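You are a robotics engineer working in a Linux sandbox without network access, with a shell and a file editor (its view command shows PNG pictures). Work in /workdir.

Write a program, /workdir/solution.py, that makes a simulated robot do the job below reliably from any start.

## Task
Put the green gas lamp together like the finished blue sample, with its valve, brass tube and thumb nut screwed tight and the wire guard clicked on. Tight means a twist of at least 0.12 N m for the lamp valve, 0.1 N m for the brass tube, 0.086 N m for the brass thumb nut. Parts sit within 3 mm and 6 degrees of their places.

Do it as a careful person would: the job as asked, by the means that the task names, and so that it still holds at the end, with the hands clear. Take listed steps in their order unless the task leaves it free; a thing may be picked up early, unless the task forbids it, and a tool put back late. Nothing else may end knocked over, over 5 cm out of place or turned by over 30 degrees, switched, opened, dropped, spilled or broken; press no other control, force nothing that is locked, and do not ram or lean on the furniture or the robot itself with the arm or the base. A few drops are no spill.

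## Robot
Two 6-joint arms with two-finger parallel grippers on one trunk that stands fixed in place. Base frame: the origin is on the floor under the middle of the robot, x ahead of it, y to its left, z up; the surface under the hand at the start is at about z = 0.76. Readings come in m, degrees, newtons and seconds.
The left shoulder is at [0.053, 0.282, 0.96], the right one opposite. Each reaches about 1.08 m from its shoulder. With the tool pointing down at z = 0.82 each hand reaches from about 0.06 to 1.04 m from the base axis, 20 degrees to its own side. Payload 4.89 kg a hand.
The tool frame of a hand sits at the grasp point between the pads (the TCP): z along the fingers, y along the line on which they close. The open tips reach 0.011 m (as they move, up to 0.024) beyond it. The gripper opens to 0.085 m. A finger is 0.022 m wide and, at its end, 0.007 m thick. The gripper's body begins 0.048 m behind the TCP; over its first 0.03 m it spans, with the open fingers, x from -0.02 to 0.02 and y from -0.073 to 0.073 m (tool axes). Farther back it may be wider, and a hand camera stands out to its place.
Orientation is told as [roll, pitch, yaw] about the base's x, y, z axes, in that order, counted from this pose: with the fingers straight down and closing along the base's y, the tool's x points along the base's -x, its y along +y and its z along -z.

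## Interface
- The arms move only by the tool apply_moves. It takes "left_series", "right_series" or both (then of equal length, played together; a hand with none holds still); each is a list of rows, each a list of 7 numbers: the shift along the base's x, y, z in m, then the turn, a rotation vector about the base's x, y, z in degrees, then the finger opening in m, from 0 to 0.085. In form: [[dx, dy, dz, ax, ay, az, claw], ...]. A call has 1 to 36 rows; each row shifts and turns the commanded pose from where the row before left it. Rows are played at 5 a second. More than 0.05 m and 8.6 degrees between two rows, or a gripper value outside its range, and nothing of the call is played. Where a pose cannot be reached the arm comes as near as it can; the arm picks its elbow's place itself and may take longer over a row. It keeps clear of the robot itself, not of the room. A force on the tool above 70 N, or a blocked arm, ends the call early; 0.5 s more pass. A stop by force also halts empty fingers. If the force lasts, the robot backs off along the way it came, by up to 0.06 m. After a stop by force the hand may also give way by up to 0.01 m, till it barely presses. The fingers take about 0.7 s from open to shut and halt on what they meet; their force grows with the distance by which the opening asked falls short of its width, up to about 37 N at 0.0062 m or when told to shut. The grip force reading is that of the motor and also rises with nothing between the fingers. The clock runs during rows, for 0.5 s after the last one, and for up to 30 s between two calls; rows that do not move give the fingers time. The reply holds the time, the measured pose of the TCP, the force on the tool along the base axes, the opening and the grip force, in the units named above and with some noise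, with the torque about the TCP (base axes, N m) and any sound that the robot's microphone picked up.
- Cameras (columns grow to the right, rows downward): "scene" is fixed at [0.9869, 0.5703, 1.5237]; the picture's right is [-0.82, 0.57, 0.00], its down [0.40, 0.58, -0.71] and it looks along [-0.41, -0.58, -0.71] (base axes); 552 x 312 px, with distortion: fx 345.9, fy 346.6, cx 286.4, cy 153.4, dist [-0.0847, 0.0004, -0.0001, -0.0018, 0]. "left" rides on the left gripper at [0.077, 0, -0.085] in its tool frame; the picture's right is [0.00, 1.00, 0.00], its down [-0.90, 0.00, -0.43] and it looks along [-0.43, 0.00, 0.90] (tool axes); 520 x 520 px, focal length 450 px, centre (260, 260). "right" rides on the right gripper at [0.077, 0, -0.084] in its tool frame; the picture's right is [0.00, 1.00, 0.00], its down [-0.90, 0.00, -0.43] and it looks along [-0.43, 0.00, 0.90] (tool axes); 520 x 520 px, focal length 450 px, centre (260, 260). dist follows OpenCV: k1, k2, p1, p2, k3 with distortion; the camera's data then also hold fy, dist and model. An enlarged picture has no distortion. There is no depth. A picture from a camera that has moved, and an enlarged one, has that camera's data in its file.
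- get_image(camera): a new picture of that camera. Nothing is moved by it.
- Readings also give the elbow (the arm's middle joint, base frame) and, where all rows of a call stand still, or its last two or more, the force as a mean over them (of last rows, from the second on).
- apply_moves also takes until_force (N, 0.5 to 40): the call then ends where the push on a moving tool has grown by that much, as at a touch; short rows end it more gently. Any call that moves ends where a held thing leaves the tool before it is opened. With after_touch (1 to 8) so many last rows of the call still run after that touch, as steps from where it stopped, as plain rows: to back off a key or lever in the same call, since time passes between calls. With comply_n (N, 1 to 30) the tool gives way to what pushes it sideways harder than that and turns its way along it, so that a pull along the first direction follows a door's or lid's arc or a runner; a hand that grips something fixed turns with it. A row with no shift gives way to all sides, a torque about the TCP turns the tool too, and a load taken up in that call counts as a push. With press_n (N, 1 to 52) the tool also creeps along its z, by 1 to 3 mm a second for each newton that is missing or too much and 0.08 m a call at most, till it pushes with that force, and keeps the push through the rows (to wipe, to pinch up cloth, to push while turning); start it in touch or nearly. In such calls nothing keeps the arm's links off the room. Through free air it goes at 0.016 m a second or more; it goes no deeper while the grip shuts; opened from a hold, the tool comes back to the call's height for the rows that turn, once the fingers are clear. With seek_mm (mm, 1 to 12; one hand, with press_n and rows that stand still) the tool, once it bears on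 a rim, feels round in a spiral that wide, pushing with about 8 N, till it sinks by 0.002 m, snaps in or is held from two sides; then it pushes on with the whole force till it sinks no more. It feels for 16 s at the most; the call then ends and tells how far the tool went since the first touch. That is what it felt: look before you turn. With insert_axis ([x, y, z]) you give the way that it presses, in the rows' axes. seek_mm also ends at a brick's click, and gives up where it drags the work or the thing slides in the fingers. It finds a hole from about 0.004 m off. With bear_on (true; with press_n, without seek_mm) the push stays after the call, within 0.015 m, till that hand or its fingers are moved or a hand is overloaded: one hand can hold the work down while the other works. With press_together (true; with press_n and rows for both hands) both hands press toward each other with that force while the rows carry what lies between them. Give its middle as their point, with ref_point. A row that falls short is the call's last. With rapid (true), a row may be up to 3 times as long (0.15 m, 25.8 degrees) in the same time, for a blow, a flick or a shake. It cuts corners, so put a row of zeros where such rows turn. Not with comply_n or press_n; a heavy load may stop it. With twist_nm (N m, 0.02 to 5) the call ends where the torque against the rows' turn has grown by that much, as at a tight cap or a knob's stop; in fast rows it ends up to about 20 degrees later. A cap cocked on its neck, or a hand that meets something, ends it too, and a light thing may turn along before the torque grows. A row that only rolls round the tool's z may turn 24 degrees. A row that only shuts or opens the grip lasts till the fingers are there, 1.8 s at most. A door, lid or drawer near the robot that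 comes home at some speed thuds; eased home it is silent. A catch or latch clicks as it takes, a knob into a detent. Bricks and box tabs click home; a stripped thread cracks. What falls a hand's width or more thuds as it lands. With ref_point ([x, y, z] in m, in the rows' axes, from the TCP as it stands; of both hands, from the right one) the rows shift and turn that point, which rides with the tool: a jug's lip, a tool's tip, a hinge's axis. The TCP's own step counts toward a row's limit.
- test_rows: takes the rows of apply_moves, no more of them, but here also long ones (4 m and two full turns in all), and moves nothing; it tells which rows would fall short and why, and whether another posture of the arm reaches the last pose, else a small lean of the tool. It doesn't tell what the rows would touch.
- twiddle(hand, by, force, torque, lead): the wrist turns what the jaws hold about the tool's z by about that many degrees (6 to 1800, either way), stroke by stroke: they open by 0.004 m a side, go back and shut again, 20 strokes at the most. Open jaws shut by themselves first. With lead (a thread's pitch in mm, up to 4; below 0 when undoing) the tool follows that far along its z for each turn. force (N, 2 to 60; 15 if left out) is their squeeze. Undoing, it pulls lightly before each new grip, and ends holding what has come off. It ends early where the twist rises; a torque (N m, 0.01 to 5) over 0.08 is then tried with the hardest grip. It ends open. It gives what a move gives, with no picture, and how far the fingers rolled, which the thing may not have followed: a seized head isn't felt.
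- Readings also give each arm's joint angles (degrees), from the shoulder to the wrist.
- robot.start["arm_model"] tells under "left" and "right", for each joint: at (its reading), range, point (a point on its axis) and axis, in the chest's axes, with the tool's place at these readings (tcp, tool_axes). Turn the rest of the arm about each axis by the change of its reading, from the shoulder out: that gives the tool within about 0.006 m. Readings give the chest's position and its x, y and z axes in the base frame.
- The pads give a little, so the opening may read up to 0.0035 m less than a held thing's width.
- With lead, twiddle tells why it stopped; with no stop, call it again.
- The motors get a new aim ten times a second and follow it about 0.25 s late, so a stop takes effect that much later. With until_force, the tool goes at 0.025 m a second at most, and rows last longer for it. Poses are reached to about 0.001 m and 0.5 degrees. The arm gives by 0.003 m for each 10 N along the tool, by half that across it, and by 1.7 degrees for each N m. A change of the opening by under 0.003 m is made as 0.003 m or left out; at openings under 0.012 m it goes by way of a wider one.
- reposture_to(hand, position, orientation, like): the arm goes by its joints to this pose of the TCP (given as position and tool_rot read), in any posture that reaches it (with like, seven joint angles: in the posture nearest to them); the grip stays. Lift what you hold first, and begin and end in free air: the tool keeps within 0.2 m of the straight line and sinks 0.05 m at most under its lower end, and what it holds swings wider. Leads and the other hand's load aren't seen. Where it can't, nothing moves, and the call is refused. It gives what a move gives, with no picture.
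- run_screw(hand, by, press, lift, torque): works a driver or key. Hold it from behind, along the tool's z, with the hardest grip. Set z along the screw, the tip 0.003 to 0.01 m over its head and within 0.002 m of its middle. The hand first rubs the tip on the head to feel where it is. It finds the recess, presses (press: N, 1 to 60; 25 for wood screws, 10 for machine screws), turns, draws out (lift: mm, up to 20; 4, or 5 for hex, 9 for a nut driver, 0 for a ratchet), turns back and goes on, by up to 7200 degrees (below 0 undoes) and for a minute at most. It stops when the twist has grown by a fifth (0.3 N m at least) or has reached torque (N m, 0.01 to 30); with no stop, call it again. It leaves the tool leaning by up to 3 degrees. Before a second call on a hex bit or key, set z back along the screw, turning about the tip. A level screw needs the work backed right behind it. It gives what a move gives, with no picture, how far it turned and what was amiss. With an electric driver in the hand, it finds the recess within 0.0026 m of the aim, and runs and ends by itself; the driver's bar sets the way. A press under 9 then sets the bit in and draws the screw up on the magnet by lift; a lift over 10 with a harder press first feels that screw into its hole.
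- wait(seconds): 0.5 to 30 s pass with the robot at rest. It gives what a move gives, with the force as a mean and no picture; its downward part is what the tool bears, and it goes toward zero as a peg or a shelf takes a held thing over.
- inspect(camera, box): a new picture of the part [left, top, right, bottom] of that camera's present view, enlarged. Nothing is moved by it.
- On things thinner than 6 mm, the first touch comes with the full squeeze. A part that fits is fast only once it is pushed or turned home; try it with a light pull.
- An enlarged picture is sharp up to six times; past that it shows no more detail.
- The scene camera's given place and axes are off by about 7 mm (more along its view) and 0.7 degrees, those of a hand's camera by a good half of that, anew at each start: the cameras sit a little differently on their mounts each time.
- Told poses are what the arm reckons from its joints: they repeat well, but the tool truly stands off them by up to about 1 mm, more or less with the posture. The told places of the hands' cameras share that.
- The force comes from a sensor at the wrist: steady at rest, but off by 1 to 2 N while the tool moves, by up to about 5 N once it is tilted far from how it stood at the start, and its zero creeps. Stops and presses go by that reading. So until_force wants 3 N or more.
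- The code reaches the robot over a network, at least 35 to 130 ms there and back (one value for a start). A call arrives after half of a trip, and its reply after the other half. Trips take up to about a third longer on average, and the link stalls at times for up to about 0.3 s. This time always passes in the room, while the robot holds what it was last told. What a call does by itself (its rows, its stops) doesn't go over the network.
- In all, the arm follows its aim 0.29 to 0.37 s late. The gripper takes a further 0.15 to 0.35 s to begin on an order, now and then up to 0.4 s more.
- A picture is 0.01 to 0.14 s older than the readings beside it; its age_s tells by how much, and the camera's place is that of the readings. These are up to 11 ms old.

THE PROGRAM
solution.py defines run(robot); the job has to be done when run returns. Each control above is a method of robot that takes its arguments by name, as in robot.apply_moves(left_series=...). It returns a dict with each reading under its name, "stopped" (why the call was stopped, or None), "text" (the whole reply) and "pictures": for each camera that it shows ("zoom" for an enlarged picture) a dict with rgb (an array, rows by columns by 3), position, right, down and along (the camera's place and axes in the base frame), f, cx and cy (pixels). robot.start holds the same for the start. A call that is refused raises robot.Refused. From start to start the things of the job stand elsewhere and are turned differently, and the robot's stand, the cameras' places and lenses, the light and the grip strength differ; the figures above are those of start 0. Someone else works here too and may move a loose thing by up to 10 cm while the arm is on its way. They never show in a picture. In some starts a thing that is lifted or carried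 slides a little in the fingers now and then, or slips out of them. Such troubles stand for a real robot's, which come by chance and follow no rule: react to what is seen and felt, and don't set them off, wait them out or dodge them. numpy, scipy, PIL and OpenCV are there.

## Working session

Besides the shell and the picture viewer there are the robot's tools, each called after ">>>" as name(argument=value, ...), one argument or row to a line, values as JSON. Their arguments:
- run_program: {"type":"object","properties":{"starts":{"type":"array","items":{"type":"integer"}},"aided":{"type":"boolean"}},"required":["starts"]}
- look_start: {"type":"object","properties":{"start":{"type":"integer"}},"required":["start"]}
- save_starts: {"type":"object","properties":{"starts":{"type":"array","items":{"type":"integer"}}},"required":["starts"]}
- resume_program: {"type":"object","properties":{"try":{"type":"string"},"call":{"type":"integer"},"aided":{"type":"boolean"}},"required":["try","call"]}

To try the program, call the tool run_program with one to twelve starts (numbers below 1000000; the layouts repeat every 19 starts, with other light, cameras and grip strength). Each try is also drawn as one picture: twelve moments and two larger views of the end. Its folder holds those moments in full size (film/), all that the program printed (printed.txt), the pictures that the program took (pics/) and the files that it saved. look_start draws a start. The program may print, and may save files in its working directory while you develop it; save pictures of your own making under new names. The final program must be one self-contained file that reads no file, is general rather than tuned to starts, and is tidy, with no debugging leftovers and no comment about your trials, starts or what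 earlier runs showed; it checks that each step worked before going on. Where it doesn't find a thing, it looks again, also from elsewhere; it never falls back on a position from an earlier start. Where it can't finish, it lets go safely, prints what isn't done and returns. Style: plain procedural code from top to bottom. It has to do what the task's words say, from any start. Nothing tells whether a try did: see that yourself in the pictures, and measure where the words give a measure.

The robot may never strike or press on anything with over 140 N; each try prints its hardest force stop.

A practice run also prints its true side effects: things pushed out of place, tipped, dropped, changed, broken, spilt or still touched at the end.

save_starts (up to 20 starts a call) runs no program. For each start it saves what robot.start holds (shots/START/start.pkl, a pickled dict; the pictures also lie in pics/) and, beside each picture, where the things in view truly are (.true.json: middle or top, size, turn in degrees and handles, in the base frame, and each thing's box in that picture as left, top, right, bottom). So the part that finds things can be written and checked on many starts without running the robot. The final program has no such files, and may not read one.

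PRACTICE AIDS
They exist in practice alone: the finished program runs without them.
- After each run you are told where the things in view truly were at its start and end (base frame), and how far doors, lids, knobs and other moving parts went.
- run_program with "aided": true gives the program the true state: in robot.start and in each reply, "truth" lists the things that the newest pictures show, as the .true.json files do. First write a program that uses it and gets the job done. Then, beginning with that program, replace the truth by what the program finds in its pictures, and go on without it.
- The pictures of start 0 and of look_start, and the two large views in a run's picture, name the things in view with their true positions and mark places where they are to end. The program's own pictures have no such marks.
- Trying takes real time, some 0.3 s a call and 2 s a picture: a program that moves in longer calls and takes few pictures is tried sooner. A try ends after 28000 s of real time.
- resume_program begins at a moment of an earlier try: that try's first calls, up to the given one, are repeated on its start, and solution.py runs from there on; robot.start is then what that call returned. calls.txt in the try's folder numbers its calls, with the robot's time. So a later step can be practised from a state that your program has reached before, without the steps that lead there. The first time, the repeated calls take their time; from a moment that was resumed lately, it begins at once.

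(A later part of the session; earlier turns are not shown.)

```bash
cd /workdir && cat src/10_geom* src/20_models* src/30_fit* src/40_arm*
```

```text
from itertools import product
from types import SimpleNamespace

import cv2
import numpy as np
from scipy.optimize import least_squares
from scipy.spatial.transform import Rotation

MM = 0.001
EX, EY, UP = np.eye(3)
TABLE = 0.76
SIDE = {"left": 1, "right": -1}
ORDER = ["valve", "holder", "tube", "burner", "mantle", "glass", "guard", "hood", "nut"]

# What the program knows at the moment; run() fills it.
now = SimpleNamespace()


class Setback(Exception):
    """A step didn't work; the text says what was seen or felt."""


def best_first(entries):
    """Sorts tuples that begin with a score."""
    return sorted(entries, key=lambda entry: -entry[0])


def unit(v):
    return np.asarray(v, float) / np.linalg.norm(v)


def cross(a, b):
    return np.array([a[1] * b[2] - a[2] * b[1], a[2] * b[0] - a[0] * b[2], a[0] * b[1] - a[1] * b[0]])


def turn(axis, degrees):
    return cv2.Rodrigues(unit(axis) * np.radians(degrees))[0]


def turn_between(axes_from, axes_to):
    """Rotation vector in degrees."""
    return Rotation.from_matrix(axes_to @ axes_from.T).as_rotvec(degrees=True)


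def heading(degrees):
    return np.array([np.cos(np.radians(degrees)), np.sin(np.radians(degrees)), 0.0])


def tilt_of(pose):
    """Degrees by which a part's own axis is off the vertical."""
    return np.degrees(np.arccos(np.clip(pose[1][2, 2], -1, 1)))


def is_lying(pose):
    return 20 < tilt_of(pose) < 160


def is_upset(pose):
    return tilt_of(pose) >= 160


def gap(a, b):
    """Level distance between two points."""
    return np.hypot(a[0] - b[0], a[1] - b[1])


def compose(outer, inner):
    return outer[0] + outer[1] @ inner[0], outer[1] @ inner[1]


def invert(pose):
    return -pose[1].T @ pose[0], pose[1].T


def shifted(pose, by):
    return pose[0] + by, pose[1]


def tool_axes(yaw, lean=0.0):
    """Fingers down, turned by yaw, and leaning so that the hand's camera comes lower."""
    return turn(UP, yaw) @ turn(EY, -lean) @ np.diag([-1.0, 1.0, -1.0])


# ---------------------------------------------------------------- the parts' shapes
# A part is a list of turned solids. A profile lists (radius, height) in mm. A part's own frame
# has its origin in the middle of its foot and z along its axis; a pose is (origin, axes).
# Paints are (red over green, blue over green, lightness), as logarithms relative to the table's wood.
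GREEN, BLUE, BRASS, RED = (-1.3, 0.05, -0.3), (-1.3, 1.23, -0.2), (-0.25, -0.5, 0.1), (0.8, 0.55, -0.4)
STEEL, WHITE, BLACK, CLAY = (-0.42, 0.46, 0.25), (-0.47, 0.5, 0.6), (-0.38, 0.5, -1.2), (-0.1, 0.36, -0.9)
CLEAR, RIM = (-0.12, 0.15, 0.0), (-0.3, 0.34, 0.2)


def solid(paint, profile, origin=(0, 0, 0), axes=np.eye(3), rims=True):
    profile = np.array(profile, float)
    raster = np.zeros((int(profile[:, 1].max() * 10) + 5, int(profile[:, 0].max() * 10) + 5), np.uint8)
    cv2.fillPoly(raster, [np.round(profile * 10 + [0, 1]).astype(np.int32)], 1)
    raster = cv2.erode(raster, np.ones((3, 3), np.uint8))
    return dict(paint=paint, profile=profile * MM, origin=np.array(origin) * MM, axes=axes, rims=rims, raster=raster)


def rod(paint, radius, start, direction, length):
    across = unit(np.cross(direction, [0.3, 0.9, 0.2]))
    axes = np.stack([across, np.cross(direction, across), direction], 1)
    return solid(paint, [(0, 0), (radius, 0), (radius, length), (0, length)], start, axes, rims=False)


FEET = (0, 120, 240)
SHAPES = {
    "cartridge": [solid(GREEN, [(0, 20), (53.5, 20), (53.5, 62), (52, 68), (38, 86), (16, 93), (0, 93)], rims=False),
                  rod(BLACK, 57, (0, 0, 0), UP, 20),
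                  *[rod(BLACK, 9, heading(a) * 55 + 8 * UP, heading(a), 35) for a in FEET],
                  solid(GREEN, [(0, 93), (16, 93), (16, 96), (0, 96)]),
                  solid(BRASS, [(0, 96), (5.2, 96), (5.2, 102), (4.25, 103), (0, 103)])],
    "valve": [solid(BLACK, [(0, 8), (5.85, 8), (5.85, 0), (15.95, 0), (15.95, 32), (13.7, 34), (0, 34)]),
              solid(BRASS, [(0, 34), (3.9, 34), (3.9, 41), (3, 43), (0, 43)]),
              solid(RED, [(0, 15), (2.5, 15), (2.5, 20), (7.95, 20), (7.95, 28), (6.9, 29), (0, 29)],
                    (0, 0, 17.7), turn(EY, 90))],
    "holder": [solid(STEEL, [(4.65, 0), (32.45, 0), (32.45, 3), (28.15, 3), (28.15, 15), (26.9, 15), (25.65, 13.8),
                             (25.65, 3), (4.65, 3), (4.65, 0)])],
    "tube": [solid(BRASS, [(0, 7), (4.6, 7), (4.6, 0), (8.5, 0), (8.5, 25), (7.6, 26), (4, 26), (4, 34), (3.2, 35), (0, 35)])],
    "burner": [solid(CLAY, [(0, 9), (4.6, 9), (4.6, 0), (11, 0), (11, 10.5), (5, 10.5), (5, 20), (4, 21), (0, 21)])],
    "mantle": [solid(WHITE, [(0, 11), (5.6, 11), (5.6, 0), (9.5, 0), (9.5, 12), (10.35, 23.5), (5.3, 33), (0, 33)])],
    "glass": [solid(CLEAR, [(22.1, 0), (24.95, 0), (24.95, 78), (22.1, 78), (22.1, 0)])],
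    "guard": [solid(STEEL, [(28.8, 0), (32, 0), (32, 9.1), (28.8, 9.1), (28.8, 0)]),
              solid(STEEL, [(0, 80.4), (8.9, 80.4), (8.9, 94), (2.9, 94), (2.9, 113), (2.2, 114), (0, 114)]),
              *[rod(STEEL, 1.4, heading(a) * 30.4 + 9 * UP, UP, 74) for a in (45, 135, 225, 315)],
              *[rod(STEEL, 1.4, heading(a) * 8 + 83 * UP, heading(a), 22.4) for a in (45, 135, 225, 315)]],
    "hood": [solid(GREEN, [(3.6, 6), (9.5, 6), (9.5, 0), (37.95, 0), (37.95, 2.5), (11, 9.9), (11, 21), (3.6, 21), (3.6, 6)])],
    "nut": [solid(BRASS, [(0, 6), (3.6, 6), (3.6, 0), (10.9, 0), (10.8, 11.1), (8.8, 13), (0, 13)])],
}
# Heights of the parts' feet over the table in the finished lamp.
SEAT = dict(cartridge=0, valve=0.096, holder=0.13, tube=0.133, burner=0.159, mantle=0.1695, glass=0.133, guard=0.133,
            hood=0.2207, nut=0.2417)
# The height on each part that its position is best seen at.
MIDDLE = dict(cartridge=0.098, sample=0.098, valve=0.02, holder=0.008, tube=0.016, burner=0.01, mantle=0.017, glass=0.05,
              guard=0.055, hood=0.01, nut=0.008, nipple=0.098, neck=0.036, boss=0.1, stud=0.004)


def stacked(names, base="cartridge"):
    """The solids of these parts where they sit in the lamp, in the frame of base."""
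    return [dict(body, origin=body["origin"] + UP * (SEAT[name] - SEAT[base])) for name in names for body in SHAPES[name]]


SHAPES["sample"] = [dict(body, paint=BLUE if body["paint"] == GREEN else body["paint"]) for body in stacked(SEAT)]
# Round pieces of the lamp to aim at.
MARKS = dict(nipple=SHAPES["cartridge"][-2:], neck=SHAPES["valve"][:2], boss=SHAPES["guard"][1:2],
             stud=[solid(STEEL, [(2.95, 0), (2.95, 4), (0, 4)])])
OWNER = dict(nipple="cartridge", neck="valve", boss="guard", stud="guard")
SHAPES.update(MARKS)
SEAT.update(nipple=0, neck=SEAT["valve"], boss=SEAT["guard"], stud=0.242)


# ---------------------------------------------------------------- fitting a shape to a picture

def project(view, points):
    local = (points - view["at"]) @ view["axes"]
    return view["f"] * local[..., :2] / np.maximum(local[..., 2:], 1e-4) + view["centre"]


def sample(image, pixels):
    if not pixels.size:
        return np.zeros(pixels.shape[:-1] + image.shape[2:], np.float32)
    flat = pixels.reshape(-1, pixels.shape[-2], 2).astype(np.float32)
    values = cv2.remap(image, flat[..., 0], flat[..., 1], cv2.INTER_LINEAR, borderMode=cv2.BORDER_REPLICATE)
    return values.reshape(pixels.shape[:-1] + image.shape[2:])


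def in_picture(pixels, margin=2):
    return ((pixels > margin) & (pixels < 519 - margin)).all(-1)


def inside(shape, points):
    hit = np.zeros(points.shape[:-1], bool)
    for body in shape:
        local = (points - body["origin"]) @ body["axes"]
        rows, cols = body["raster"].shape
        row = np.clip(local[..., 2] * 1e4 + 1.5, 0, rows - 1).astype(int)
        col = np.minimum(np.hypot(local[..., 0], local[..., 1]) * 1e4 + 0.5, cols - 1).astype(int)
        hit |= body["raster"][row, col] > 0
    return hit


def outline(shape, eye, hiding):
    """Points and tangents of the rims and silhouettes that show from eye, in the part's frame."""
    points, tangents = [], []
    for body in shape:
        own = (eye - body["origin"]) @ body["axes"]
        own_points, own_tangents = [], []
        for (r0, s0), (r1, s1) in zip(body["profile"], body["profile"][1:]):
            if body["rims"] and r0 > 0:
                a = np.linspace(0, 2 * np.pi, int(24 + 3000 * r0), endpoint=False)
                own_points.append(np.stack([r0 * np.cos(a), r0 * np.sin(a), s0 + 0 * a], 1))
                own_tangents.append(np.stack([-np.sin(a), np.cos(a), 0 * a], 1))
            if s1 - s0 < 2 * MM:
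                continue
            cosine = (r0 + (r1 - r0) / (s1 - s0) * (own[2] - s0)) / max(np.hypot(own[0], own[1]), 1e-6)
            if abs(cosine) < 1:
                for a in np.arctan2(own[1], own[0]) + np.arccos(cosine) * np.array([-1, 1]):
                    ends = np.array([[r * np.cos(a), r * np.sin(a), s] for r, s in ((r0, s0), (r1, s1))])
                    t = np.linspace(0.08, 0.92, min(24, int(2 + 700 * (s1 - s0))))[:, None]
                    own_points.append(ends[0] + t * (ends[1] - ends[0]))
                    own_tangents.append(np.tile(unit(ends[1] - ends[0]), (len(t), 1)))
        if own_points:
            points.append(np.vstack(own_points) @ body["axes"].T + body["origin"])
            tangents.append(np.vstack(own_tangents) @ body["axes"].T)
    points, tangents = np.vstack(points + [np.zeros((0, 3))]), np.vstack(tangents + [np.zeros((0, 3))])
    rays = (eye - points) / np.linalg.norm(eye - points, axis=1, keepdims=True)
    steps = np.r_[0.5:6:0.5, 6:100:1.5] * MM
    shows = ~inside(hiding, points[:, None] + rays[:, None] * steps[:, None]).any(1)
    return points[shows], tangents[shows]


def edges_in(view, name, pose):
    """The part's visible edge points (base frame), their pixels and their normals in the picture."""
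    at, axes = pose
    part = OWNER.get(name, name)
    on_lamp = tilt_of(pose) < 20 and (part in now.built or at[2] > TABLE + 0.08 and gap(at, now.things["cartridge"][0]) < 0.01)
    hiding = [body for body in stacked({part, *now.built} if on_lamp else [part], name)
              if body["paint"] != CLEAR or name not in ("glass", "mantle")]
    points, tangents = outline(SHAPES[name], (view["at"] - at) @ axes, hiding)
    points, tangents = points @ axes.T + at, tangents @ axes.T
    pixels = project(view, points)
    along = project(view, points + tangents * 1e-4) - pixels
    normals = along[:, ::-1] * [1, -1] / np.maximum(np.linalg.norm(along, axis=1, keepdims=True), 1e-9)
    between_fingers = np.abs((points - view["tool"][0]) @ view["tool"][1][:, 1]) < view["opening"] / 2
    keep = in_picture(pixels) & (between_fingers | (sample(view["fingers"], pixels) < 0.5))
    keep &= sample(view["screened"], pixels) < 0.5
    return points[keep], pixels[keep], normals[keep]


def nearest_edges(view, pixels, normals, reach):
    """How far along each normal the picture's edge lies (pixels), and how clear it is (0 to 1)."""
    offsets = np.linspace(-reach, reach, 25)
    step = max(1.0, reach / 12)
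    image = cv2.GaussianBlur(view["image"], (0, 0), step * 0.8)
    line = pixels[:, None] + normals[:, None] * offsets[:, None]
    slope = np.linalg.norm(sample(image, line + normals[:, None] * step) - sample(image, line - normals[:, None] * step), axis=2)
    peak = (slope[:, 1:-1] >= slope[:, :-2]) & (slope[:, 1:-1] > slope[:, 2:])
    merit = peak * np.sqrt(slope[:, 1:-1]) * np.exp(-0.5 * (offsets[1:-1] / (0.6 * reach)) ** 2)
    best = merit.argmax(1) + 1
    before, top, after = (slope[np.arange(len(best)), best + k] for k in (-1, 0, 1))
    shift = np.clip(0.5 * (before - after) / np.minimum(before - 2 * top + after, -1e-6), -0.5, 0.5)
    clarity = np.clip((top - 0.05) / 0.15, 0, 1) * peak.any(1)
    return offsets[best] + shift * (offsets[1] - offsets[0]), clarity


def best_shifts(view, name, pose, radius):
    """Slides the outline across the picture by up to radius (m); gives (score, shift in pixels) of the best places."""
    _, pixels, normals = edges_in(view, name, pose)
    if len(pixels) < 20:
        return [(0.0, np.zeros(2))]
    reach = radius * view["f"] / np.linalg.norm(pose[0] - view["at"])
    step = max(1.0, reach / 24)
    image = cv2.GaussianBlur(view["image"], (0, 0), step * 0.8)
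    dx, dy = (cv2.Sobel(image, -1, *order, scale=step / 4) for order in ((1, 0), (0, 1)))
    tensor = np.dstack([(dx * dx).sum(2), 2 * (dx * dy).sum(2), (dy * dy).sum(2)])
    line = np.arange(-reach, reach + step / 2, step)
    shifts = np.stack(np.meshgrid(line, line), -1).reshape(-1, 2)
    thin = slice(None, None, 1 + len(pixels) // 300)
    nx, ny = normals[thin].T
    values = sample(tensor, pixels[thin] + shifts[:, None])
    across = np.sqrt(np.maximum((values * np.stack([nx * nx, nx * ny, ny * ny], 1)).sum(2), 0))
    lengthwise = np.sqrt(np.maximum((values * np.stack([ny * ny, -nx * ny, nx * nx], 1)).sum(2), 0))
    slope = np.maximum(across - lengthwise, 0)
    scores = (slope / (slope + 0.12)).mean(1).astype(np.float32)
    peaks = np.flatnonzero(scores == cv2.dilate(scores.reshape(len(line), -1), np.ones((3, 3), np.uint8)).ravel())
    return [(scores[peak], shifts[peak]) for peak in peaks[np.argsort(-scores[peaks])[:3]]]


def refine(views, name, pose, slack, frame=np.eye(3), reaches=(1.5, 1.0, 0.6, 0.4, 0.3, 0.3), prior=None):
    """Pulls the pose onto the pictures' edges. slack: how far it may be off along (mm) and
    about (degrees) the axes of frame. Gives the pose and the share of the outline that matches."""
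    slack = np.array(slack, float) * np.repeat([MM, np.pi / 180], 3) + 1e-7
    at, axes = pose
    prior = pose if prior is None else prior
    match = 0.0
    for reach in reaches:
        middle = at + axes[:, 2] * MIDDLE[name]
        gone = np.r_[middle - prior[0] - prior[1][:, 2] * MIDDLE[name], Rotation.from_matrix(axes @ prior[1].T).as_rotvec()]
        normal = np.eye(6)
        pull = -(gone.reshape(2, 3) @ frame).ravel() / slack
        matches = []
        for view in views:
            points, pixels, normals = edges_in(view, name, (at, axes))
            if len(points) < 20:
                return (at, axes), 0.0
            size = np.linalg.norm(middle - view["at"]) / view["f"]
            span = max(reach * MM / size, 2.0)
            offset, clarity = nearest_edges(view, pixels, normals, span)
            moves = [axis * 1e-5 for axis in frame.T] + [np.cross(axis, points - middle) * 1e-5 for axis in frame.T]
            slopes = np.stack([((project(view, points + m) - pixels) * normals).sum(1) for m in moves], 1) * 1e5 * slack
            weight = clarity / (1 + (offset / (0.4 * span)) ** 2) / (0.6 * span) ** 2
            normal += slopes.T @ (slopes * weight[:, None])
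            pull += slopes.T @ (offset * weight)
            matches.append(np.minimum(2 * clarity, 1) * (np.abs(offset) < 0.6 * span))
        shift, spin = (np.linalg.solve(normal, pull) * slack).reshape(2, 3) @ frame.T
        axes = Rotation.from_rotvec(spin).as_matrix() @ axes
        at = middle + shift - axes[:, 2] * MIDDLE[name]
< truncated lines 299-330 >
...* SIDE[hand], 0.96])


def reach_to(at):
    return min(gap(at, shoulder(hand)) for hand in SIDE)


def joints_for(hand, pose):
    """The six joint angles that put the tool at pose, elbow up; the elbow's is 0 when out of reach."""
    side, x, z = SIDE[hand], pose[1][:, 0], pose[1][:, 2]
    wrist = pose[0] - TOOL_LENGTH * z - shoulder(hand)
    swing = np.arctan2(wrist[1], wrist[0]) + np.arcsin(side * WRIST_SIDE / max(np.hypot(*wrist[:2]), WRIST_SIDE))
    ahead = heading(np.degrees(swing))
    across = cross(UP, ahead)
    link = unit(cross(across, -z) + 1e-9)
    pitch = np.arctan2(-link[2], link @ ahead)
    out, rise = wrist @ ahead - WRIST_AHEAD * np.cos(pitch), wrist[2] + WRIST_AHEAD * np.sin(pitch)
    elbow = np.arccos(np.clip((out ** 2 + rise ** 2 - UPPER_ARM ** 2 - FOREARM ** 2) / (2 * UPPER_ARM * FOREARM), -1, 1))
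    lift = np.arctan2(out, rise) - np.arctan2(FOREARM * np.sin(elbow), UPPER_ARM + FOREARM * np.cos(elbow))
    roll = -side * np.arctan2(x @ cross(z, -link), x @ -link)
    return np.degrees([-side * swing, lift, elbow, lift + elbow - pitch, np.arccos(np.clip(-side * z @ across, -1, 1)), roll])


def links_at(hand, joints):
    """The elbow, the three corners of the wrist, and the tool's axes at these joint angles."""
    side = SIDE[hand]
    _, lift, elbow, wrist, lean, roll = np.radians(joints)
    ahead = heading(-side * joints[0])
    across = cross(UP, ahead)
    link = ahead * np.cos(lift + elbow - wrist) - UP * np.sin(lift + elbow - wrist)
    corners = shoulder(hand) + np.cumsum([UPPER_ARM * (ahead * np.sin(lift) + UP * np.cos(lift)),
                                          FOREARM * (ahead * np.sin(lift + elbow) + UP * np.cos(lift + elbow)),
                                          -side * WRIST_SIDE * across, WRIST_AHEAD * link], 0)
    z = -side * across * np.cos(lean) - cross(link, across) * np.sin(lean)
    x = -link * np.cos(roll) + side * cross(z, link) * np.sin(roll)
    return corners, np.stack([x, cross(z, x), z], 1)


def tip_length(opening):
    """How far the finger tips reach beyond the TCP."""
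    return np.interp(opening / MM, [8, 20, 32, 50, 60, 70, 85], [24.5, 24.3, 23.5, 20.8, 19.1, 16.3, 10.9]) * MM


PAD = 0.011  # half a pad's width


def tip_height(pose, opening):
    """How far the lowest corner of the fingers is over the table."""
    return pose[0][2] + pose[1][2] @ [0, 0, tip_length(opening)] - np.abs(pose[1][2]) @ [PAD, opening / 2 + 0.007, 0] - TABLE


def hand_balls(opening):
    """Balls (x, y, z, radius) that cover the gripper, in the tool frame; the first twelve are the tips."""
    half, tip = opening / MM / 2, tip_length(opening) / MM
    balls = [(x, s * (half + 3.5), tip - z, 4) for z in (4, 9) for x in (-7.5, 0, 7.5) for s in (-1, 1)]
    balls += [(x, s * (half + 7), tip - z, 8) for z in (15, 24, 33) for x in (-4.5, 4.5) for s in (-1, 1)]
    balls += [(0, s * y, z, r) for s in (-1, 1)
              for y, z, r in ((half + 12, tip - 48, 16), (half + 20, tip - 64, 19), (48 + 0.15 * half, -78, 19), (24, -68, 21))]
    balls += [(0, 0, -68, 21), (81, 0, -99, 20), (55, 0, -112, 12)] + [(0, 0, z, 43) for z in range(-120, -290, -32)]
    return np.array(balls) * MM


# Balls along each part's own axis: (height, radius) in mm.
BALLS = dict(valve=[(15, 23), (28, 20)], holder=[(8, 33)], tube=[(7, 11), (20, 11), (30, 7)], burner=[(8, 14)],
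             mantle=[(8, 12), (23, 12)], glass=[(10, 27), (39, 29), (68, 27)], guard=[(6, 33), (40, 35), (74, 33), (105, 10)],
             hood=[(8, 39)], nut=[(6, 13)])
# Each thing's rough outline: (radius, up to this height) in mm.
STEPS = dict(cartridge=[(58, 22), (55, 72), (41, 88), (18, 103)], sample=[(59, 75), (41, 235), (14, 256)],
             valve=[(16, 34), (4, 43)], holder=[(33, 15)], tube=[(9, 35)], burner=[(11, 21)], mantle=[(11, 33)],
             glass=[(25, 78)], guard=[(32, 85), (9, 114)], hood=[(38, 6), (22, 10), (11, 21)], nut=[(11, 13)])


def posts_of(name, pose):
    """Vertical cylinders (x, y, radius, top) that cover a thing."""
    at, axes = pose
    steps = np.array(STEPS[name]) * MM
    if not is_lying(pose):
        found = [(*at[:2], r, at[2] + h * (axes[2, 2] > 0)) for r, h in steps]
    else:
        found, across = [], unit(cross(UP, axes[:, 2]))
        for height in np.linspace(0.004, steps[-1, 1] - 0.004, int(steps[-1, 1] / 0.012) + 2):
            r, middle = steps[steps[:, 1] >= height][0, 0], at + axes[:, 2] * height
            for aside in np.linspace(-1, 1, int(r / 0.007)) * max(r - 0.009, 0) if r > 0.014 else [0]:
                found.append((*(middle + across * aside)[:2], min(r + MM, 0.011), middle[2] + r))
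    if name == "valve":
        knob = at + axes @ [0.022, 0, 0.0177]
        found.append((*knob[:2], 0.011, knob[2] + 0.008))
    if name in ("cartridge", "sample"):
        found += [(*(at + axes @ heading(a) * r)[:2], 0.015, at[2] + 0.02) for a in FEET for r in (0.065, 0.082)]
    return found


def posts(*without):
    things = [post for name, pose in now.things.items() if name not in without for post in posts_of(name, pose)]
    return np.array(things + ([] if "clutter" in without else now.clutter) + [(9, 9, 0, 0)])


def distances(points, around):
    """From each point to the nearest post."""
    beside = np.hypot(points[:, :1] - around[:, 0], points[:, 1:2] - around[:, 1]) - around[:, 2]
    return np.sqrt((np.maximum(beside, 0) ** 2 + np.maximum(points[:, 2:] - around[:, 3], 0) ** 2).min(1))


def clearance(hand, pose, opening, around, load=None):
    """The least room (m) between the arm with its load and the posts or the table; -1 if out of reach."""
    joints = joints_for(hand, pose)
    if (joints < LIMITS[:, 0]).any() or (joints > LIMITS[:, 1]).any():
        return -1.0
    corners, balls = links_at(hand, joints)[0], hand_balls(opening)
    if gap(corners[-1], PARKING * [1, -SIDE[hand], 1]) < 0.2:
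        return -1.0
    if load:
        name, held = load
        balls = np.vstack([balls] + [[*(held[0] + held[1][:, 2] * h * MM), r * MM] for h, r in BALLS[name]])
    steps = np.array([-0.25, 0, 0.25, 0.5, 0.75, 0.88, 1])[:, None]
    arm = np.vstack([a + steps * (b - a) for a, b in zip(corners, corners[1:])])
    centres = np.vstack([arm, balls[:, :3] @ pose[1].T + pose[0]])
    radii = np.r_[np.full(len(arm), 0.05), balls[:, 3]]
    room = (distances(centres, around) - radii).min()
    bulky = np.r_[0:len(arm), len(arm) + 24:len(centres) - (len(BALLS[load[0]]) if load else 0)]
    return min(room, (centres[bulky, 2] - radii[bulky]).min() - TABLE)


# ---------------------------------------------------------------- the arms: moving

def call(control, **arguments):
    """Uses a control of the robot, and listens for the guard's catch, which takes with a snap and lets go with a pop."""
    try:
        reply = getattr(now.robot, control)(**arguments)
    except now.robot.Refused as refusal:
        raise Setback(f"{control} was refused: {refusal}")
    for text in reply["text"].splitlines():
        if text.startswith("heard") and any(sound in text for sound in ("snap", "click", "pop")):
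            now.clicked = "pop" not in text
    return reply


def tool(hand):
    """The measured pose of the TCP, in heights that put the table at TABLE."""
    rotation = Rotation.from_euler("xyz", now.reading[hand + "_tool_rot"], degrees=True).as_matrix()
    return np.array(now.reading[hand + "_position"]) - UP * now.rise[hand], rotation @ tool_axes(0)


def width(hand):
    return now.reading[hand + "_grip_width"]


def play(hand, poses, **options):
    """Plays the poses, one a row. Gives the reason if the robot stopped early."""
    rows = [[*(b[0] - a[0]), *turn_between(a[1], b[1]), now.claw[hand]] for a, b in zip([now.aim[hand]] + poses, poses)]
    for first in range(0, len(rows), 36):
        now.reading = call("apply_moves", **{hand + "_series": np.array(rows[first:first + 36]).tolist()}, **options)
        stopped = now.reading["stopped"]
        if stopped:
            now.aim[hand] = tool(hand)
            if "left the tool" in stopped:
                name, now.load[hand] = (now.load[hand] or ["part"])[0], None
                raise Setback(f"the {name} has slipped out of the fingers")
            return stopped
    now.aim[hand] = poses[-1]
    return None


def between(start, end, share):
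    spin = Rotation.from_rotvec(turn_between(start[1], end[1]) * share, degrees=True).as_matrix()
    return start[0] + (end[0] - start[0]) * share, spin @ start[1]


def line(start, end, step):
    count = int(max(np.linalg.norm(end[0] - start[0]) / step, np.linalg.norm(turn_between(start[1], end[1])) / 8)) + 1
    return [between(start, end, share) for share in np.arange(1, count + 1) / count]


def glide(hand, poses, **options):
    """Plays poses in free air, lets the arm settle and takes note of what it falls short by."""
    stopped = play(hand, poses + poses[-1:] * 2, **options)
    if stopped:
        raise Setback(f"the {hand} hand was stopped: {stopped}")
    off = np.linalg.norm(tool(hand)[0] - poses[-1][0])
    if off > 0.008:
        now.aim[hand] = tool(hand)
        raise Setback(f"the {hand} hand fell {off / MM:.0f} mm short")
    now.aim[hand] = between(poses[-1], tool(hand), 0.5 if off < MM else 1)


def move(hand, pose, step=0.02):
    glide(hand, line(now.aim[hand], pose, step))


def feel(hand, pose, force, step=0.002):
    """Moves straight toward pose till something pushes back; tells whether it did."""
    return bool(play(hand, line(now.aim[hand], pose, step), until_force=force))


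def set_claw(hand, opening, pause=1):
    now.claw[hand] = float(np.clip(opening, 0, 0.085))
    play(hand, [now.aim[hand]] * pause)


def sweep(hand, start, end, step):
    """Poses on a straight line, with the wrist's joints turning evenly, so that none winds up."""
    first, last = joints_for(hand, start), joints_for(hand, end)
    if np.abs(last - first)[4:].max() < 45 and np.linalg.norm(turn_between(start[1], end[1])) < 45:
        return line(start, end, step)
    count = int(max(np.linalg.norm(end[0] - start[0]) / step, np.linalg.norm(turn_between(start[1], end[1])) / 7.5)) + 1
    while True:
        poses = [(start[0] + (end[0] - start[0]) * t, links_at(hand, first + (last - first) * t)[1])
                 for t in np.arange(1, count + 1) / count]
        widest = max(np.linalg.norm(turn_between(a[1], b[1])) for a, b in zip([start] + poses, poses))
        if widest < 8.2:
            return poses
        count = int(count * widest / 8) + 1


HIGH = TABLE + 0.14  # with the TCP this high, the fingers pass over any loose part


def ways(start, end, loaded):
    """Many ways from one point to another by two points between, the best first. An empty hand
    crosses high if it can; a load is kept low, where it has not far to fall."""
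    via = np.tile([start, start, end, end], (1800, 1, 1))
    level, uneven, sloping = via[:500], via[500:900], via[900:]
    level[:, 1:3, 2] = max(start[2], end[2]) + np.r_[np.arange(16) * 0.015, now.chance.uniform(-0.05, 0.2, 484)][:, None]
    uneven[:, 1:3, 2] += now.chance.uniform(0, 0.25, (400, 2))
    via[16:900, 1:3] += now.chance.normal([-0.04, 0, 0], [0.06, 0.06, 0.02], (884, 2, 3))
    sloping[:, 1] += (end - start) * now.chance.uniform(-0.4, 0.9, (900, 1)).clip(0) * [1, 1, 0]
    sloping[:, 1] += now.chance.uniform([-0.05, -0.03, 0], [0.03, 0.03, 0.08], (900, 3))
    sloping[:, 2] += (sloping[:, 1] - end) * now.chance.uniform([0, 0, -0.4], [0.8, 0.8, 1], (900, 3)).clip(0)
    lengths, heights = np.linalg.norm(np.diff(via, axis=1), axis=2), via[..., 2] - TABLE
    if loaded:
        costs = (lengths * (1 + 15 * (heights[:, 1:] + heights[:, :-1]))).sum(1) / 4
    else:
        costs = lengths.sum(1) + 2 * lengths[:, 1] * (via[:, 1:3, 2].min(1) < HIGH)
    return via[np.argsort(costs + np.repeat([0, 0.06, 0.25, 0.02 if loaded else 0.25], [16, 484, 400, 900]))]


def route(hand, start, end, openings, load):
    """The best way that keeps clear, as three legs: away, across and on to the end. The fingers have
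    one opening on the first and another on the rest."""
    around, options = posts(), ways(start[0], end[0], bool(load))
    ends = [(pose[0], clearance(hand, pose, opening, around, load)) for pose, opening in zip((start, end), openings)]

    def is_clear(pose, opening, margin):
        need = min([margin] + [max(room, -0.004) - 0.002 + 0.15 * np.linalg.norm(pose[0] - at) for at, room in ends])
        far_from_ends = min(np.linalg.norm(pose[0] - at) for at, _ in ends) > 0.03
        if tip_height(pose, opening) < (0.015 if far_from_ends else min(0.002, tip_height(start, opening) - MM)):
            return False
        if load and far_from_ends:
            at, axes = compose(pose, load[1])
            lowest = min(at[2] + axes[2, 2] * h * MM - r * MM for h, r in BALLS[load[0]])
            if lowest < TABLE + 0.01 or inset(at) < 0.02:
                return False
        return clearance(hand, pose, opening, around, load) >= need

    step = 0.025 if load else 0.04
    for margin in (0.025, 0.012):
        for way in options:
            first, second = (way[1], start[1]), (way[2], end[1])
            if not (is_clear(first, max(openings), margin) and is_clear(second, openings[1], margin)):
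                continue
            legs = [line(start, first, step), sweep(hand, first, second, step), line(second, end, step)]
            if all(is_clear(pose, opening, margin) for leg, opening in zip(legs, (openings[0], max(openings), openings[1])) for pose in leg):
                return [leg + leg[-1:] for leg in legs]
    raise Setback(f"no clear way for the {hand} hand")


def travel(hand, pose, opening=None):
    """A longer move round whatever is in the way. The other hand makes room first. Down among the
    parts it goes by feel, since one of them may have been moved."""
    for other in SIDE:
        if other != hand and not now.parked[other]:
            park(other)
    now.parked[hand] = False
    up, across, down = route(hand, now.aim[hand], pose, (width(hand), opening or width(hand)), now.load[hand])
    if opening and abs(opening - width(hand)) > 2 * MM:
        glide(hand, up)
        up, now.claw[hand] = [], min(float(opening), 0.085)
    hanging = np.linalg.norm(now.load[hand][1][0]) if now.load[hand] else 0
    if pose[0][2] - hanging > HIGH or across[-1][0][2] - pose[0][2] < 0.01:
        glide(hand, up + across + down)
    else:
        count = sum(at[2] - hanging > HIGH for at, _ in down)
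        glide(hand, up + across + down[:count])
        glide(hand, down[count:], until_force=10)


def park(hand):
    pose = PARKING * [1, SIDE[hand], 1], tool_axes(0)
    glide(hand, sum(route(hand, now.aim[hand], pose, [width(hand)] * 2, None), []))
    now.parked[hand] = True


def inset(at):
    """How far a point lies inside the table's edges."""
    near, far, right, left = now.table
    return min(at[0] - near, far - at[0], at[1] - right, left - at[1])
```

```bash
cd /workdir && sed -n 130,169p src/30_fit*; head -20 src/40_arm*; cat src/50_camera* src/55_find*
```

```text
        normal = np.eye(6)
        pull = -(gone.reshape(2, 3) @ frame).ravel() / slack
        matches = []
        for view in views:
            points, pixels, normals = edges_in(view, name, (at, axes))
            if len(points) < 20:
                return (at, axes), 0.0
            size = np.linalg.norm(middle - view["at"]) / view["f"]
            span = max(reach * MM / size, 2.0)
            offset, clarity = nearest_edges(view, pixels, normals, span)
            moves = [axis * 1e-5 for axis in frame.T] + [np.cross(axis, points - middle) * 1e-5 for axis in frame.T]
            slopes = np.stack([((project(view, points + m) - pixels) * normals).sum(1) for m in moves], 1) * 1e5 * slack
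            weight = clarity / (1 + (offset / (0.4 * span)) ** 2) / (0.6 * span) ** 2
            normal += slopes.T @ (slopes * weight[:, None])
            pull += slopes.T @ (offset * weight)
            matches.append(np.minimum(2 * clarity, 1) * (np.abs(offset) < 0.6 * span))
        shift, spin = (np.linalg.solve(normal, pull) * slack).reshape(2, 3) @ frame.T
        axes = Rotation.from_rotvec(spin).as_matrix() @ axes
        at = middle + shift - axes[:, 2] * MIDDLE[name]
        match = np.concatenate(matches).mean()
    return (at, axes), match


def ray_to_plane(view, pixel, point, normal=UP):
    ray = np.append((pixel - view["centre"]) / view["f"], 1) @ view["axes"].T
    return view["at"] + ray * ((point - view["at"]) @ normal) / (ray @ normal)


def slides(view, name, poses, radius, normal=UP):
    """Shifts each pose in a plane by up to radius. Gives (shifted pose, pose) where the outline matches, the best first."""
    found = []
    for pose in poses:
        middle = middle_of(name, pose)
        for score, shift in best_shifts(view, name, pose, radius):
            found.append((score, shifted(pose, ray_to_plane(view, project(view, middle) + shift, middle, normal) - middle), pose))
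    return [entry[1:] for entry in best_first(found)]


def best_of(fits):
    return max(fits, key=lambda fit: fit[1])


# ---------------------------------------------------------------- the arms: reach and clearance

LIMITS = np.array([[-120, 120], [-60, 105], [14, 155], [-55, 260], [26, 143], [-168, 168]])
UPPER_ARM, FOREARM, WRIST_SIDE, WRIST_AHEAD, TOOL_LENGTH = 0.425, 0.392, 0.134, 0.1, 0.242
PARKING = np.array([0.42, 0.54, 1.08])  # where the left hand waits while the right one works; mirrored for the right


def shoulder(hand):
    return np.array([0.06, 0.42 * SIDE[hand], 0.96])


def reach_to(at):
    return min(gap(at, shoulder(hand)) for hand in SIDE)


def joints_for(hand, pose):
    """The six joint angles that put the tool at pose, elbow up; the elbow's is 0 when out of reach."""
    side, x, z = SIDE[hand], pose[1][:, 0], pose[1][:, 2]


# ---------------------------------------------------------------- taking pictures

def middle_of(name, pose):
    return pose[0] + pose[1][:, 2] * MIDDLE[name]


def blot(view, mask, points):
    """Fills in the part of the picture that the points span."""
    points = points[(points - view["at"]) @ view["axes"][:, 2] > 0.01]
    if len(points) > 2:
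        cv2.fillConvexPoly(mask, cv2.convexHull(np.clip(project(view, points), -2e4, 2e4).astype(np.int32)), 1)


def hull_of(shape, pose, grown=0.0):
    """For each of a shape's solids, points round it."""
    ring = np.array([heading(a) for a in range(0, 360, 20)])
    return [(np.vstack([ring * (r + grown) + UP * (s + way * grown) for r, s in body["profile"] for way in (-1, 1)])
             @ body["axes"].T + body["origin"]) @ pose[1].T + pose[0] for body in shape]


def camera_of(hand, pose):
    """A hand's camera with its tool at pose."""
    at, axes = compose(pose, now.mount[hand])
    return dict(at=at, axes=axes, f=450, centre=259.5)


def view_from(hand, picture):
    view = dict(camera_of(hand, tool(hand)), f=picture["f"], centre=np.array([picture["cx"], picture["cy"]]) - 0.5,
                rgb=picture["rgb"], image=np.log(picture["rgb"].astype(np.float32) + 30), hand=hand, tool=tool(hand),
                opening=width(hand), fingers=np.zeros((520, 520), np.float32), screened=np.zeros((520, 520), np.float32))
    half, tip, grown = width(hand) / MM / 2, tip_length(width(hand)) / MM, 0.6 if now.calibrated[hand] else 5
    for side in (-1, 1):
        for x, ys, zs in ((11, (half, half + 7.5), (tip - 38, tip)), (11, (half, half + 14), (tip - 38, tip - 5)),
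                          (19, (half - 2, half + 36), (tip - 62, tip - 33))):
            box = np.array([(a * (x + grown), side * (y + b * grown), z + c * grown)
                            for a in (-1, 1) for y, b in zip(ys, (-1, 1)) for z, c in zip(zs, (-1, 1))]) * MM
            blot(view, view["fingers"], box @ view["tool"][1].T + view["tool"][0])
    return view


def wide_view(hand):
    return view_from(hand, call("get_image", camera=hand)["pictures"][hand])


def close_view(hand, name, pose, spare=0.006):
    """An enlarged picture of a part where it is thought to be."""
    points = np.vstack(hull_of(SHAPES[name], pose, spare))
    pixels = np.clip(project(camera_of(hand, tool(hand)), points), 0, 520)
    size = int(np.clip(np.ptp(pixels, axis=0).max(), 88, 500))
    corner = np.clip((pixels.min(0) + pixels.max(0) - size) / 2, 0, 520 - size).astype(int)
    box = [*corner.tolist(), *(corner + size).tolist()]
    view = view_from(hand, call("inspect", camera=hand, box=box)["pictures"]["zoom"])
    distance = gap(view["at"], middle_of(name, pose))
    in_front = {other: at for other, at in now.things.items()
                if pose[0][2] < TABLE + 0.04 and gap(at[0], pose[0]) > 0.02 and gap(view["at"], middle_of(other, at)) < distance}
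    if now.load[hand]:
        in_front[now.load[hand][0]] = compose(view["tool"], now.load[hand][1])
    for other, at in in_front.items():
        for points in hull_of(SHAPES[other], at, 2 * MM) if other != name else []:
            blot(view, view["screened"], points)
    return view


# ---------------------------------------------------------------- finding things on the table

def hues_of(view):
    """The picture in the terms of the paints: zero is the wood, the commonest warm colour."""
    logs = np.log(cv2.GaussianBlur(view["rgb"], (0, 0), 0.7).astype(np.float32) + 8)
    hues = np.dstack([logs[..., 0] - logs[..., 1], logs[..., 2] - logs[..., 1], logs.mean(2)])
    warmth = hues[..., 0] - hues[..., 1]
    return hues - np.median(hues[np.abs(warmth - np.percentile(warmth, 85)) < 0.25], 0)


def stressed(hues):
    """Lightness counts less than colour, and not at all on wood, where the shadows lie."""
    weight = 0.45 * np.clip(np.hypot(hues[..., 0], hues[..., 1]) * 5 - 0.6, 0, 1)
    return np.stack([hues[..., 0], hues[..., 1], hues[..., 2] * weight], -1).astype(np.float32)


def seen_in(view, image, points):
    """The image's values at points of the room; NaN where they are out of sight."""
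    pixels = project(view, points)
    return np.where(in_picture(pixels) & (sample(view["fingers"], pixels) < 0.5), sample(image, pixels), np.nan)


def cells(step):
    """Points of the table's plane, as far as the arms can come."""
    return np.stack(np.meshgrid(np.arange(0.3, 1.16, step), np.arange(-0.8, 0.8, step), [TABLE], indexing="ij"), -1)[:, :, 0]


def find_table(views):
    """The table's near, far, right and left edge, from where the wood shows."""
    grid = cells(0.005)
    wood = np.zeros(grid.shape[:2], np.uint8)
    for view in views:
        wood |= seen_in(view, np.linalg.norm(view["hues"][..., :2], axis=2), grid) < 0.22
    wood = cv2.morphologyEx(cv2.medianBlur(wood, 5), cv2.MORPH_OPEN, np.ones((9, 9), np.uint8))
    count, labels = cv2.connectedComponents(wood)
    if count < 2:
        raise Setback("no table shows")
    top = grid[labels == np.bincount(labels[labels > 0]).argmax()]
    return top[:, 0].min(), top[:, 0].max(), top[:, 1].min(), top[:, 1].max()


def shape_of(name):
    return stacked(now.built) if name == "cartridge" else SHAPES[name]


def skin_of(shape):
    """Points all over a shape, and their paints."""
    points, paints = [], []
    for body in shape:
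        for a, b in zip(body["profile"], body["profile"][1:]):
            for r, s in np.linspace(a, b, int(np.linalg.norm(b - a) / 0.0008) + 2):
                around = np.linspace(0, 2 * np.pi, int(r * 8000) + 4)
                points.append(np.stack([r * np.cos(around), r * np.sin(around), s + 0 * around], 1) @ body["axes"].T + body["origin"])
                paints.append(np.tile(RIM if body["paint"] == CLEAR and a[1] == b[1] > 0 else body["paint"], (len(around), 1)))
    return np.vstack(points), stressed(np.vstack(paints))


def likeness(view, skin, pose, reach):
    """Paints the part into the view, up to reach pixels off. Gives the best likeness (0 to 1), the
    share of the part that is in sight, and the shift."""
    points = skin[0] @ pose[1].T + pose[0]
    pixels = np.round(project(view, points)).astype(int)
    if not in_picture(pixels, reach + 9 - BORDER).all():
        return 0.0, 0.0, np.zeros(2)
    corner, size = pixels.min(0) - 7, np.ptp(pixels, axis=0) + 15
    order = np.argsort(points @ -view["axes"][:, 2])
    painted = np.zeros((size[1], size[0], 3), np.float32)
    painted[tuple((pixels - corner)[order, ::-1].T)] = skin[1][order]
    near = cv2.dilate(painted.any(2).astype(np.float32), np.ones((15, 15), np.uint8))
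    painted = cv2.GaussianBlur(painted, (0, 0), 1.0)
    x, y = corner + BORDER - reach
    window = np.s_[y:y + size[1] + 2 * reach, x:x + size[0] + 2 * reach]
    free = view["free"][window]
    hues = view["padded"][window] * free[..., None]
    power = (painted ** 2).sum(2)
    both, own, theirs = (cv2.matchTemplate(a, b, cv2.TM_CCORR)
                         for a, b in ((hues, painted), (free, power), ((hues ** 2).sum(2), near)))
    scores = 2 * both / (own + theirs + 1e-3)
    best = np.unravel_index((scores * np.minimum(own / power.sum() + 0.4, 1)).argmax(), scores.shape)
    return scores[best], own[best] / power.sum(), np.array(best[::-1]) - reach


BORDER = 150
# Lying: the foot's height over the table (mm), the tilt, and the rolls (degrees).
LYING = dict(valve=(16, 90, (78, 130, 180, -130, -78)), tube=(8.5, 90, (0,)), guard=(33.2, 97.3, (0,)), burner=(11, 90, (0,)),
             mantle=(9.5, 87, (0,)), glass=(25, 90, (0,)), nut=(10.9, 90, (0,)))

# Upside down: the foot's height over the table (mm).
UPSET = dict(holder=15, hood=21, nut=13)


def rests(name):
    """The ways in which a part can rest on the table, with its middle over the origin."""
    yaws = dict(cartridge=range(0, 120, 8), sample=range(0, 120, 8), valve=range(0, 360, 20), guard=range(0, 90, 15))
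    ways = [(0, turn(UP, yaw)) for yaw in yaws.get(name, [0])]
    if name in LYING:
        height, tilt, rolls = LYING[name]
        headings = range(0, 180 if name in ("glass", "nut") else 360, 10 if name == "guard" else 20)
        ways += [(height, turn(UP, yaw) @ turn(EY, tilt) @ turn(UP, roll)) for roll in rolls for yaw in headings]
    if name in UPSET:
        ways.append((UPSET[name], turn(EX, 180)))
    return [(UP * (TABLE + height * MM) - axes[:, 2] * [1, 1, 0] * MIDDLE[name], axes) for height, axes in ways]


def open_up(view, things):
    """Notes the pixels that show the table, or something on it other than these things."""
    top, taken = np.zeros((2, 520, 520), np.float32)
    near, far, right, left = now.table
    blot(view, top, np.array([(x, y, TABLE) for x in (near + 0.006, far + 0.3) for y in (right + 0.006, left - 0.006)]))
    for name, pose in things.items():
        for points in hull_of(SHAPES[name], pose, 0.004):
            blot(view, taken, points)
    view["free"] = np.pad(top * (1 - taken) * (1 - view["fingers"]), BORDER)
    view["padded"] = np.pad(stressed(view["hues"]), ((BORDER, BORDER), (BORDER, BORDER), (0, 0)))


# Half the size of a thing's main patch of colour, and that patch's height over the table (mm).
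PATCH = dict(sample=(50, 70), cartridge=(50, 70), valve=(17, 18), holder=(30, 8), tube=(11, 10), burner=(10, 10),
             mantle=(11, 17), glass=(30, 50), guard=(45, 28), hood=(35, 8), nut=(10, 8))


def hints(view, name):
    """(strength, place, view) wherever a patch of about the thing's colour and size shows within reach."""
    paint, hues = stressed(np.array(SHAPES[name][0]["paint"])), view["padded"]
    alike = np.clip(hues @ paint / (paint @ paint), 0, 1) * (hues @ unit(paint) > 0.8 * np.linalg.norm(hues, axis=2))
    spread = PATCH[name][0] * MM * view["f"] / (view["at"][2] - TABLE) * 0.6
    alike = cv2.resize((alike * view["free"]).astype(np.float32), None, fx=0.5, fy=0.5, interpolation=cv2.INTER_AREA)
    blobs = cv2.GaussianBlur(alike, (0, 0), spread / 2) - cv2.GaussianBlur(alike, (0, 0), spread)
    for row, col in np.argwhere((blobs == cv2.dilate(blobs, np.ones((9, 9), np.uint8))) & (blobs > 0.02)):
        at = ray_to_plane(view, np.array([col, row]) * 2 + 0.5 - BORDER, UP * (TABLE + PATCH[name][1] * MM)) * [1, 1, 0]
        if reach_to(at) < 1.02:
            yield blobs[row, col], at, view


def rated(views, view, skin, name, pose):
    """(score, name, pose) after a fit to one view's edges; the score draws on all views."""
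    match = 0.7
    if name in ORDER:
        pose, match = refine([view], name, pose, slack_of(name, pose), level_frame(pose), (4, 3, 2, 2))
    scores, shares = np.array([likeness(other, skin, pose, 12)[:2] for other in views]).T
    return 0.7 * scores @ shares ** 2 / ((shares ** 2).sum() + 0.1) + 0.3 * match - 0.03 * is_upset(pose), name, pose


def best_rest(view, skin, name, ways, at):
    """The way to rest, and the place near at, in which the thing looks most like the picture; None if it doesn't."""
    reach = 55 if name == "guard" else 8 + PATCH[name][0] // 2
    for _ in range(3):
        trials = [(*likeness(view, skin, shifted(way, at), reach), shifted(way, at)) for way in ways]
        score, _, shift, pose = max(trials, key=lambda trial: trial[0] * min(trial[1] + 0.4, 1))
        if score < 0.35:
            return None
        middle = middle_of(name, pose)
        by = ray_to_plane(view, project(view, middle) + shift, middle) - middle
        at = at + by
        if np.abs(shift).max() < 6 + PATCH[name][0] // 4:
            break
    return shifted(pose, by)


def candidates(views, name):
    """(score, name, pose) for the places where the thing might be."""
    skin, tried, found = skin_of(shape_of(name)), [], []
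    kinds = [[way for way in rests(name) if abs(tilt_of(way) - tilt) < 20] for tilt in (0, 90, 180)]
    places = [hint for view in views for hint in hints(view, name)]
    if name in now.things and name not in ORDER:
        middle = middle_of(name, now.things[name])
        places.append((1.0, middle * [1, 1, 0], min(views, key=lambda view: np.abs(project(view, middle) - 260).max())))
    for _, at, view in best_first(places):
        if len(tried) >= (12 if name in ORDER else 6) or any(gap(at, other) < PATCH[name][0] * MM / 2 + 0.004 for other in tried):
            continue
        tried.append(at)
        poses = [best_rest(view, skin, name, ways, at) for ways in kinds if ways]
        found += [rated(views, view, skin, name, pose) for pose in poses if pose is not None]
    return found


def locate(views, wanted):
    """The poses of the wanted things that show. The big and plain ones go first and are then left out."""
    things = {}
    for group in (["sample"], ["cartridge"], ["hood", "valve"], ["holder", "tube", "nut", "mantle"], ["burner", "guard", "glass"],
                  ORDER):
        for view in views:
            open_up(view, things)
        found = [entry for name in group if name in wanted and name not in things for entry in candidates(views, name)]
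        for score, name, pose in best_first(found):
            middle = middle_of(name, pose)
            taken = any(gap(middle, post) < post[2] + 0.003 for other in things for post in posts_of(other, things[other]))
            if score > (0.73 if name == "sample" else 0.62) and name not in things and not taken and inset(middle) > 0:
                things[name] = pose
        if "cartridge" in things:
            things.update({name: shifted(things["cartridge"], UP * SEAT[name]) for name in now.built})
    return things


def find_clutter(views, things):
    """Posts for whatever else stands on the table: columns that no view looks through."""
    grid = cells(0.015)
    columns = grid.reshape(-1, 1, 3) + UP * np.arange(0.004, 0.25, 0.01)[:, None]
    odd = []
    for view in views:
        open_up(view, things)
        strange = (np.hypot(view["hues"][..., 0], view["hues"][..., 1]) > 0.25) | (view["hues"][..., 2] < -0.6)
        strange = cv2.morphologyEx(strange.astype(np.float32), cv2.MORPH_CLOSE, np.ones((9, 9), np.uint8))
        free = view["free"][BORDER:-BORDER, BORDER:-BORDER] > 0
        odd.append(seen_in(view, np.where(free, strange, np.nan).astype(np.float32), columns))
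    filled = ~(np.array(odd) < 0.5).any(0) & (np.array(odd) > 0.5).any(0)
    levels = np.cumprod(filled, 1).sum(1).reshape(grid.shape[:2]).astype(np.uint8)
    levels = np.minimum(levels, np.maximum(cv2.medianBlur(levels, 3), 1))
    known = np.array([post for name, pose in things.items() for post in posts_of(name, pose)] + [(9, 9, 0, 0)])
    places, heights = grid[levels > 0], levels[levels > 0] * 0.01
    return [(*at[:2], 0.012, TABLE + height) for at, height, apart in zip(places, heights, distances(places, known))
            if apart > 0.02 and inset(at) > 0.02 and reach_to(at) < 1.05]
```

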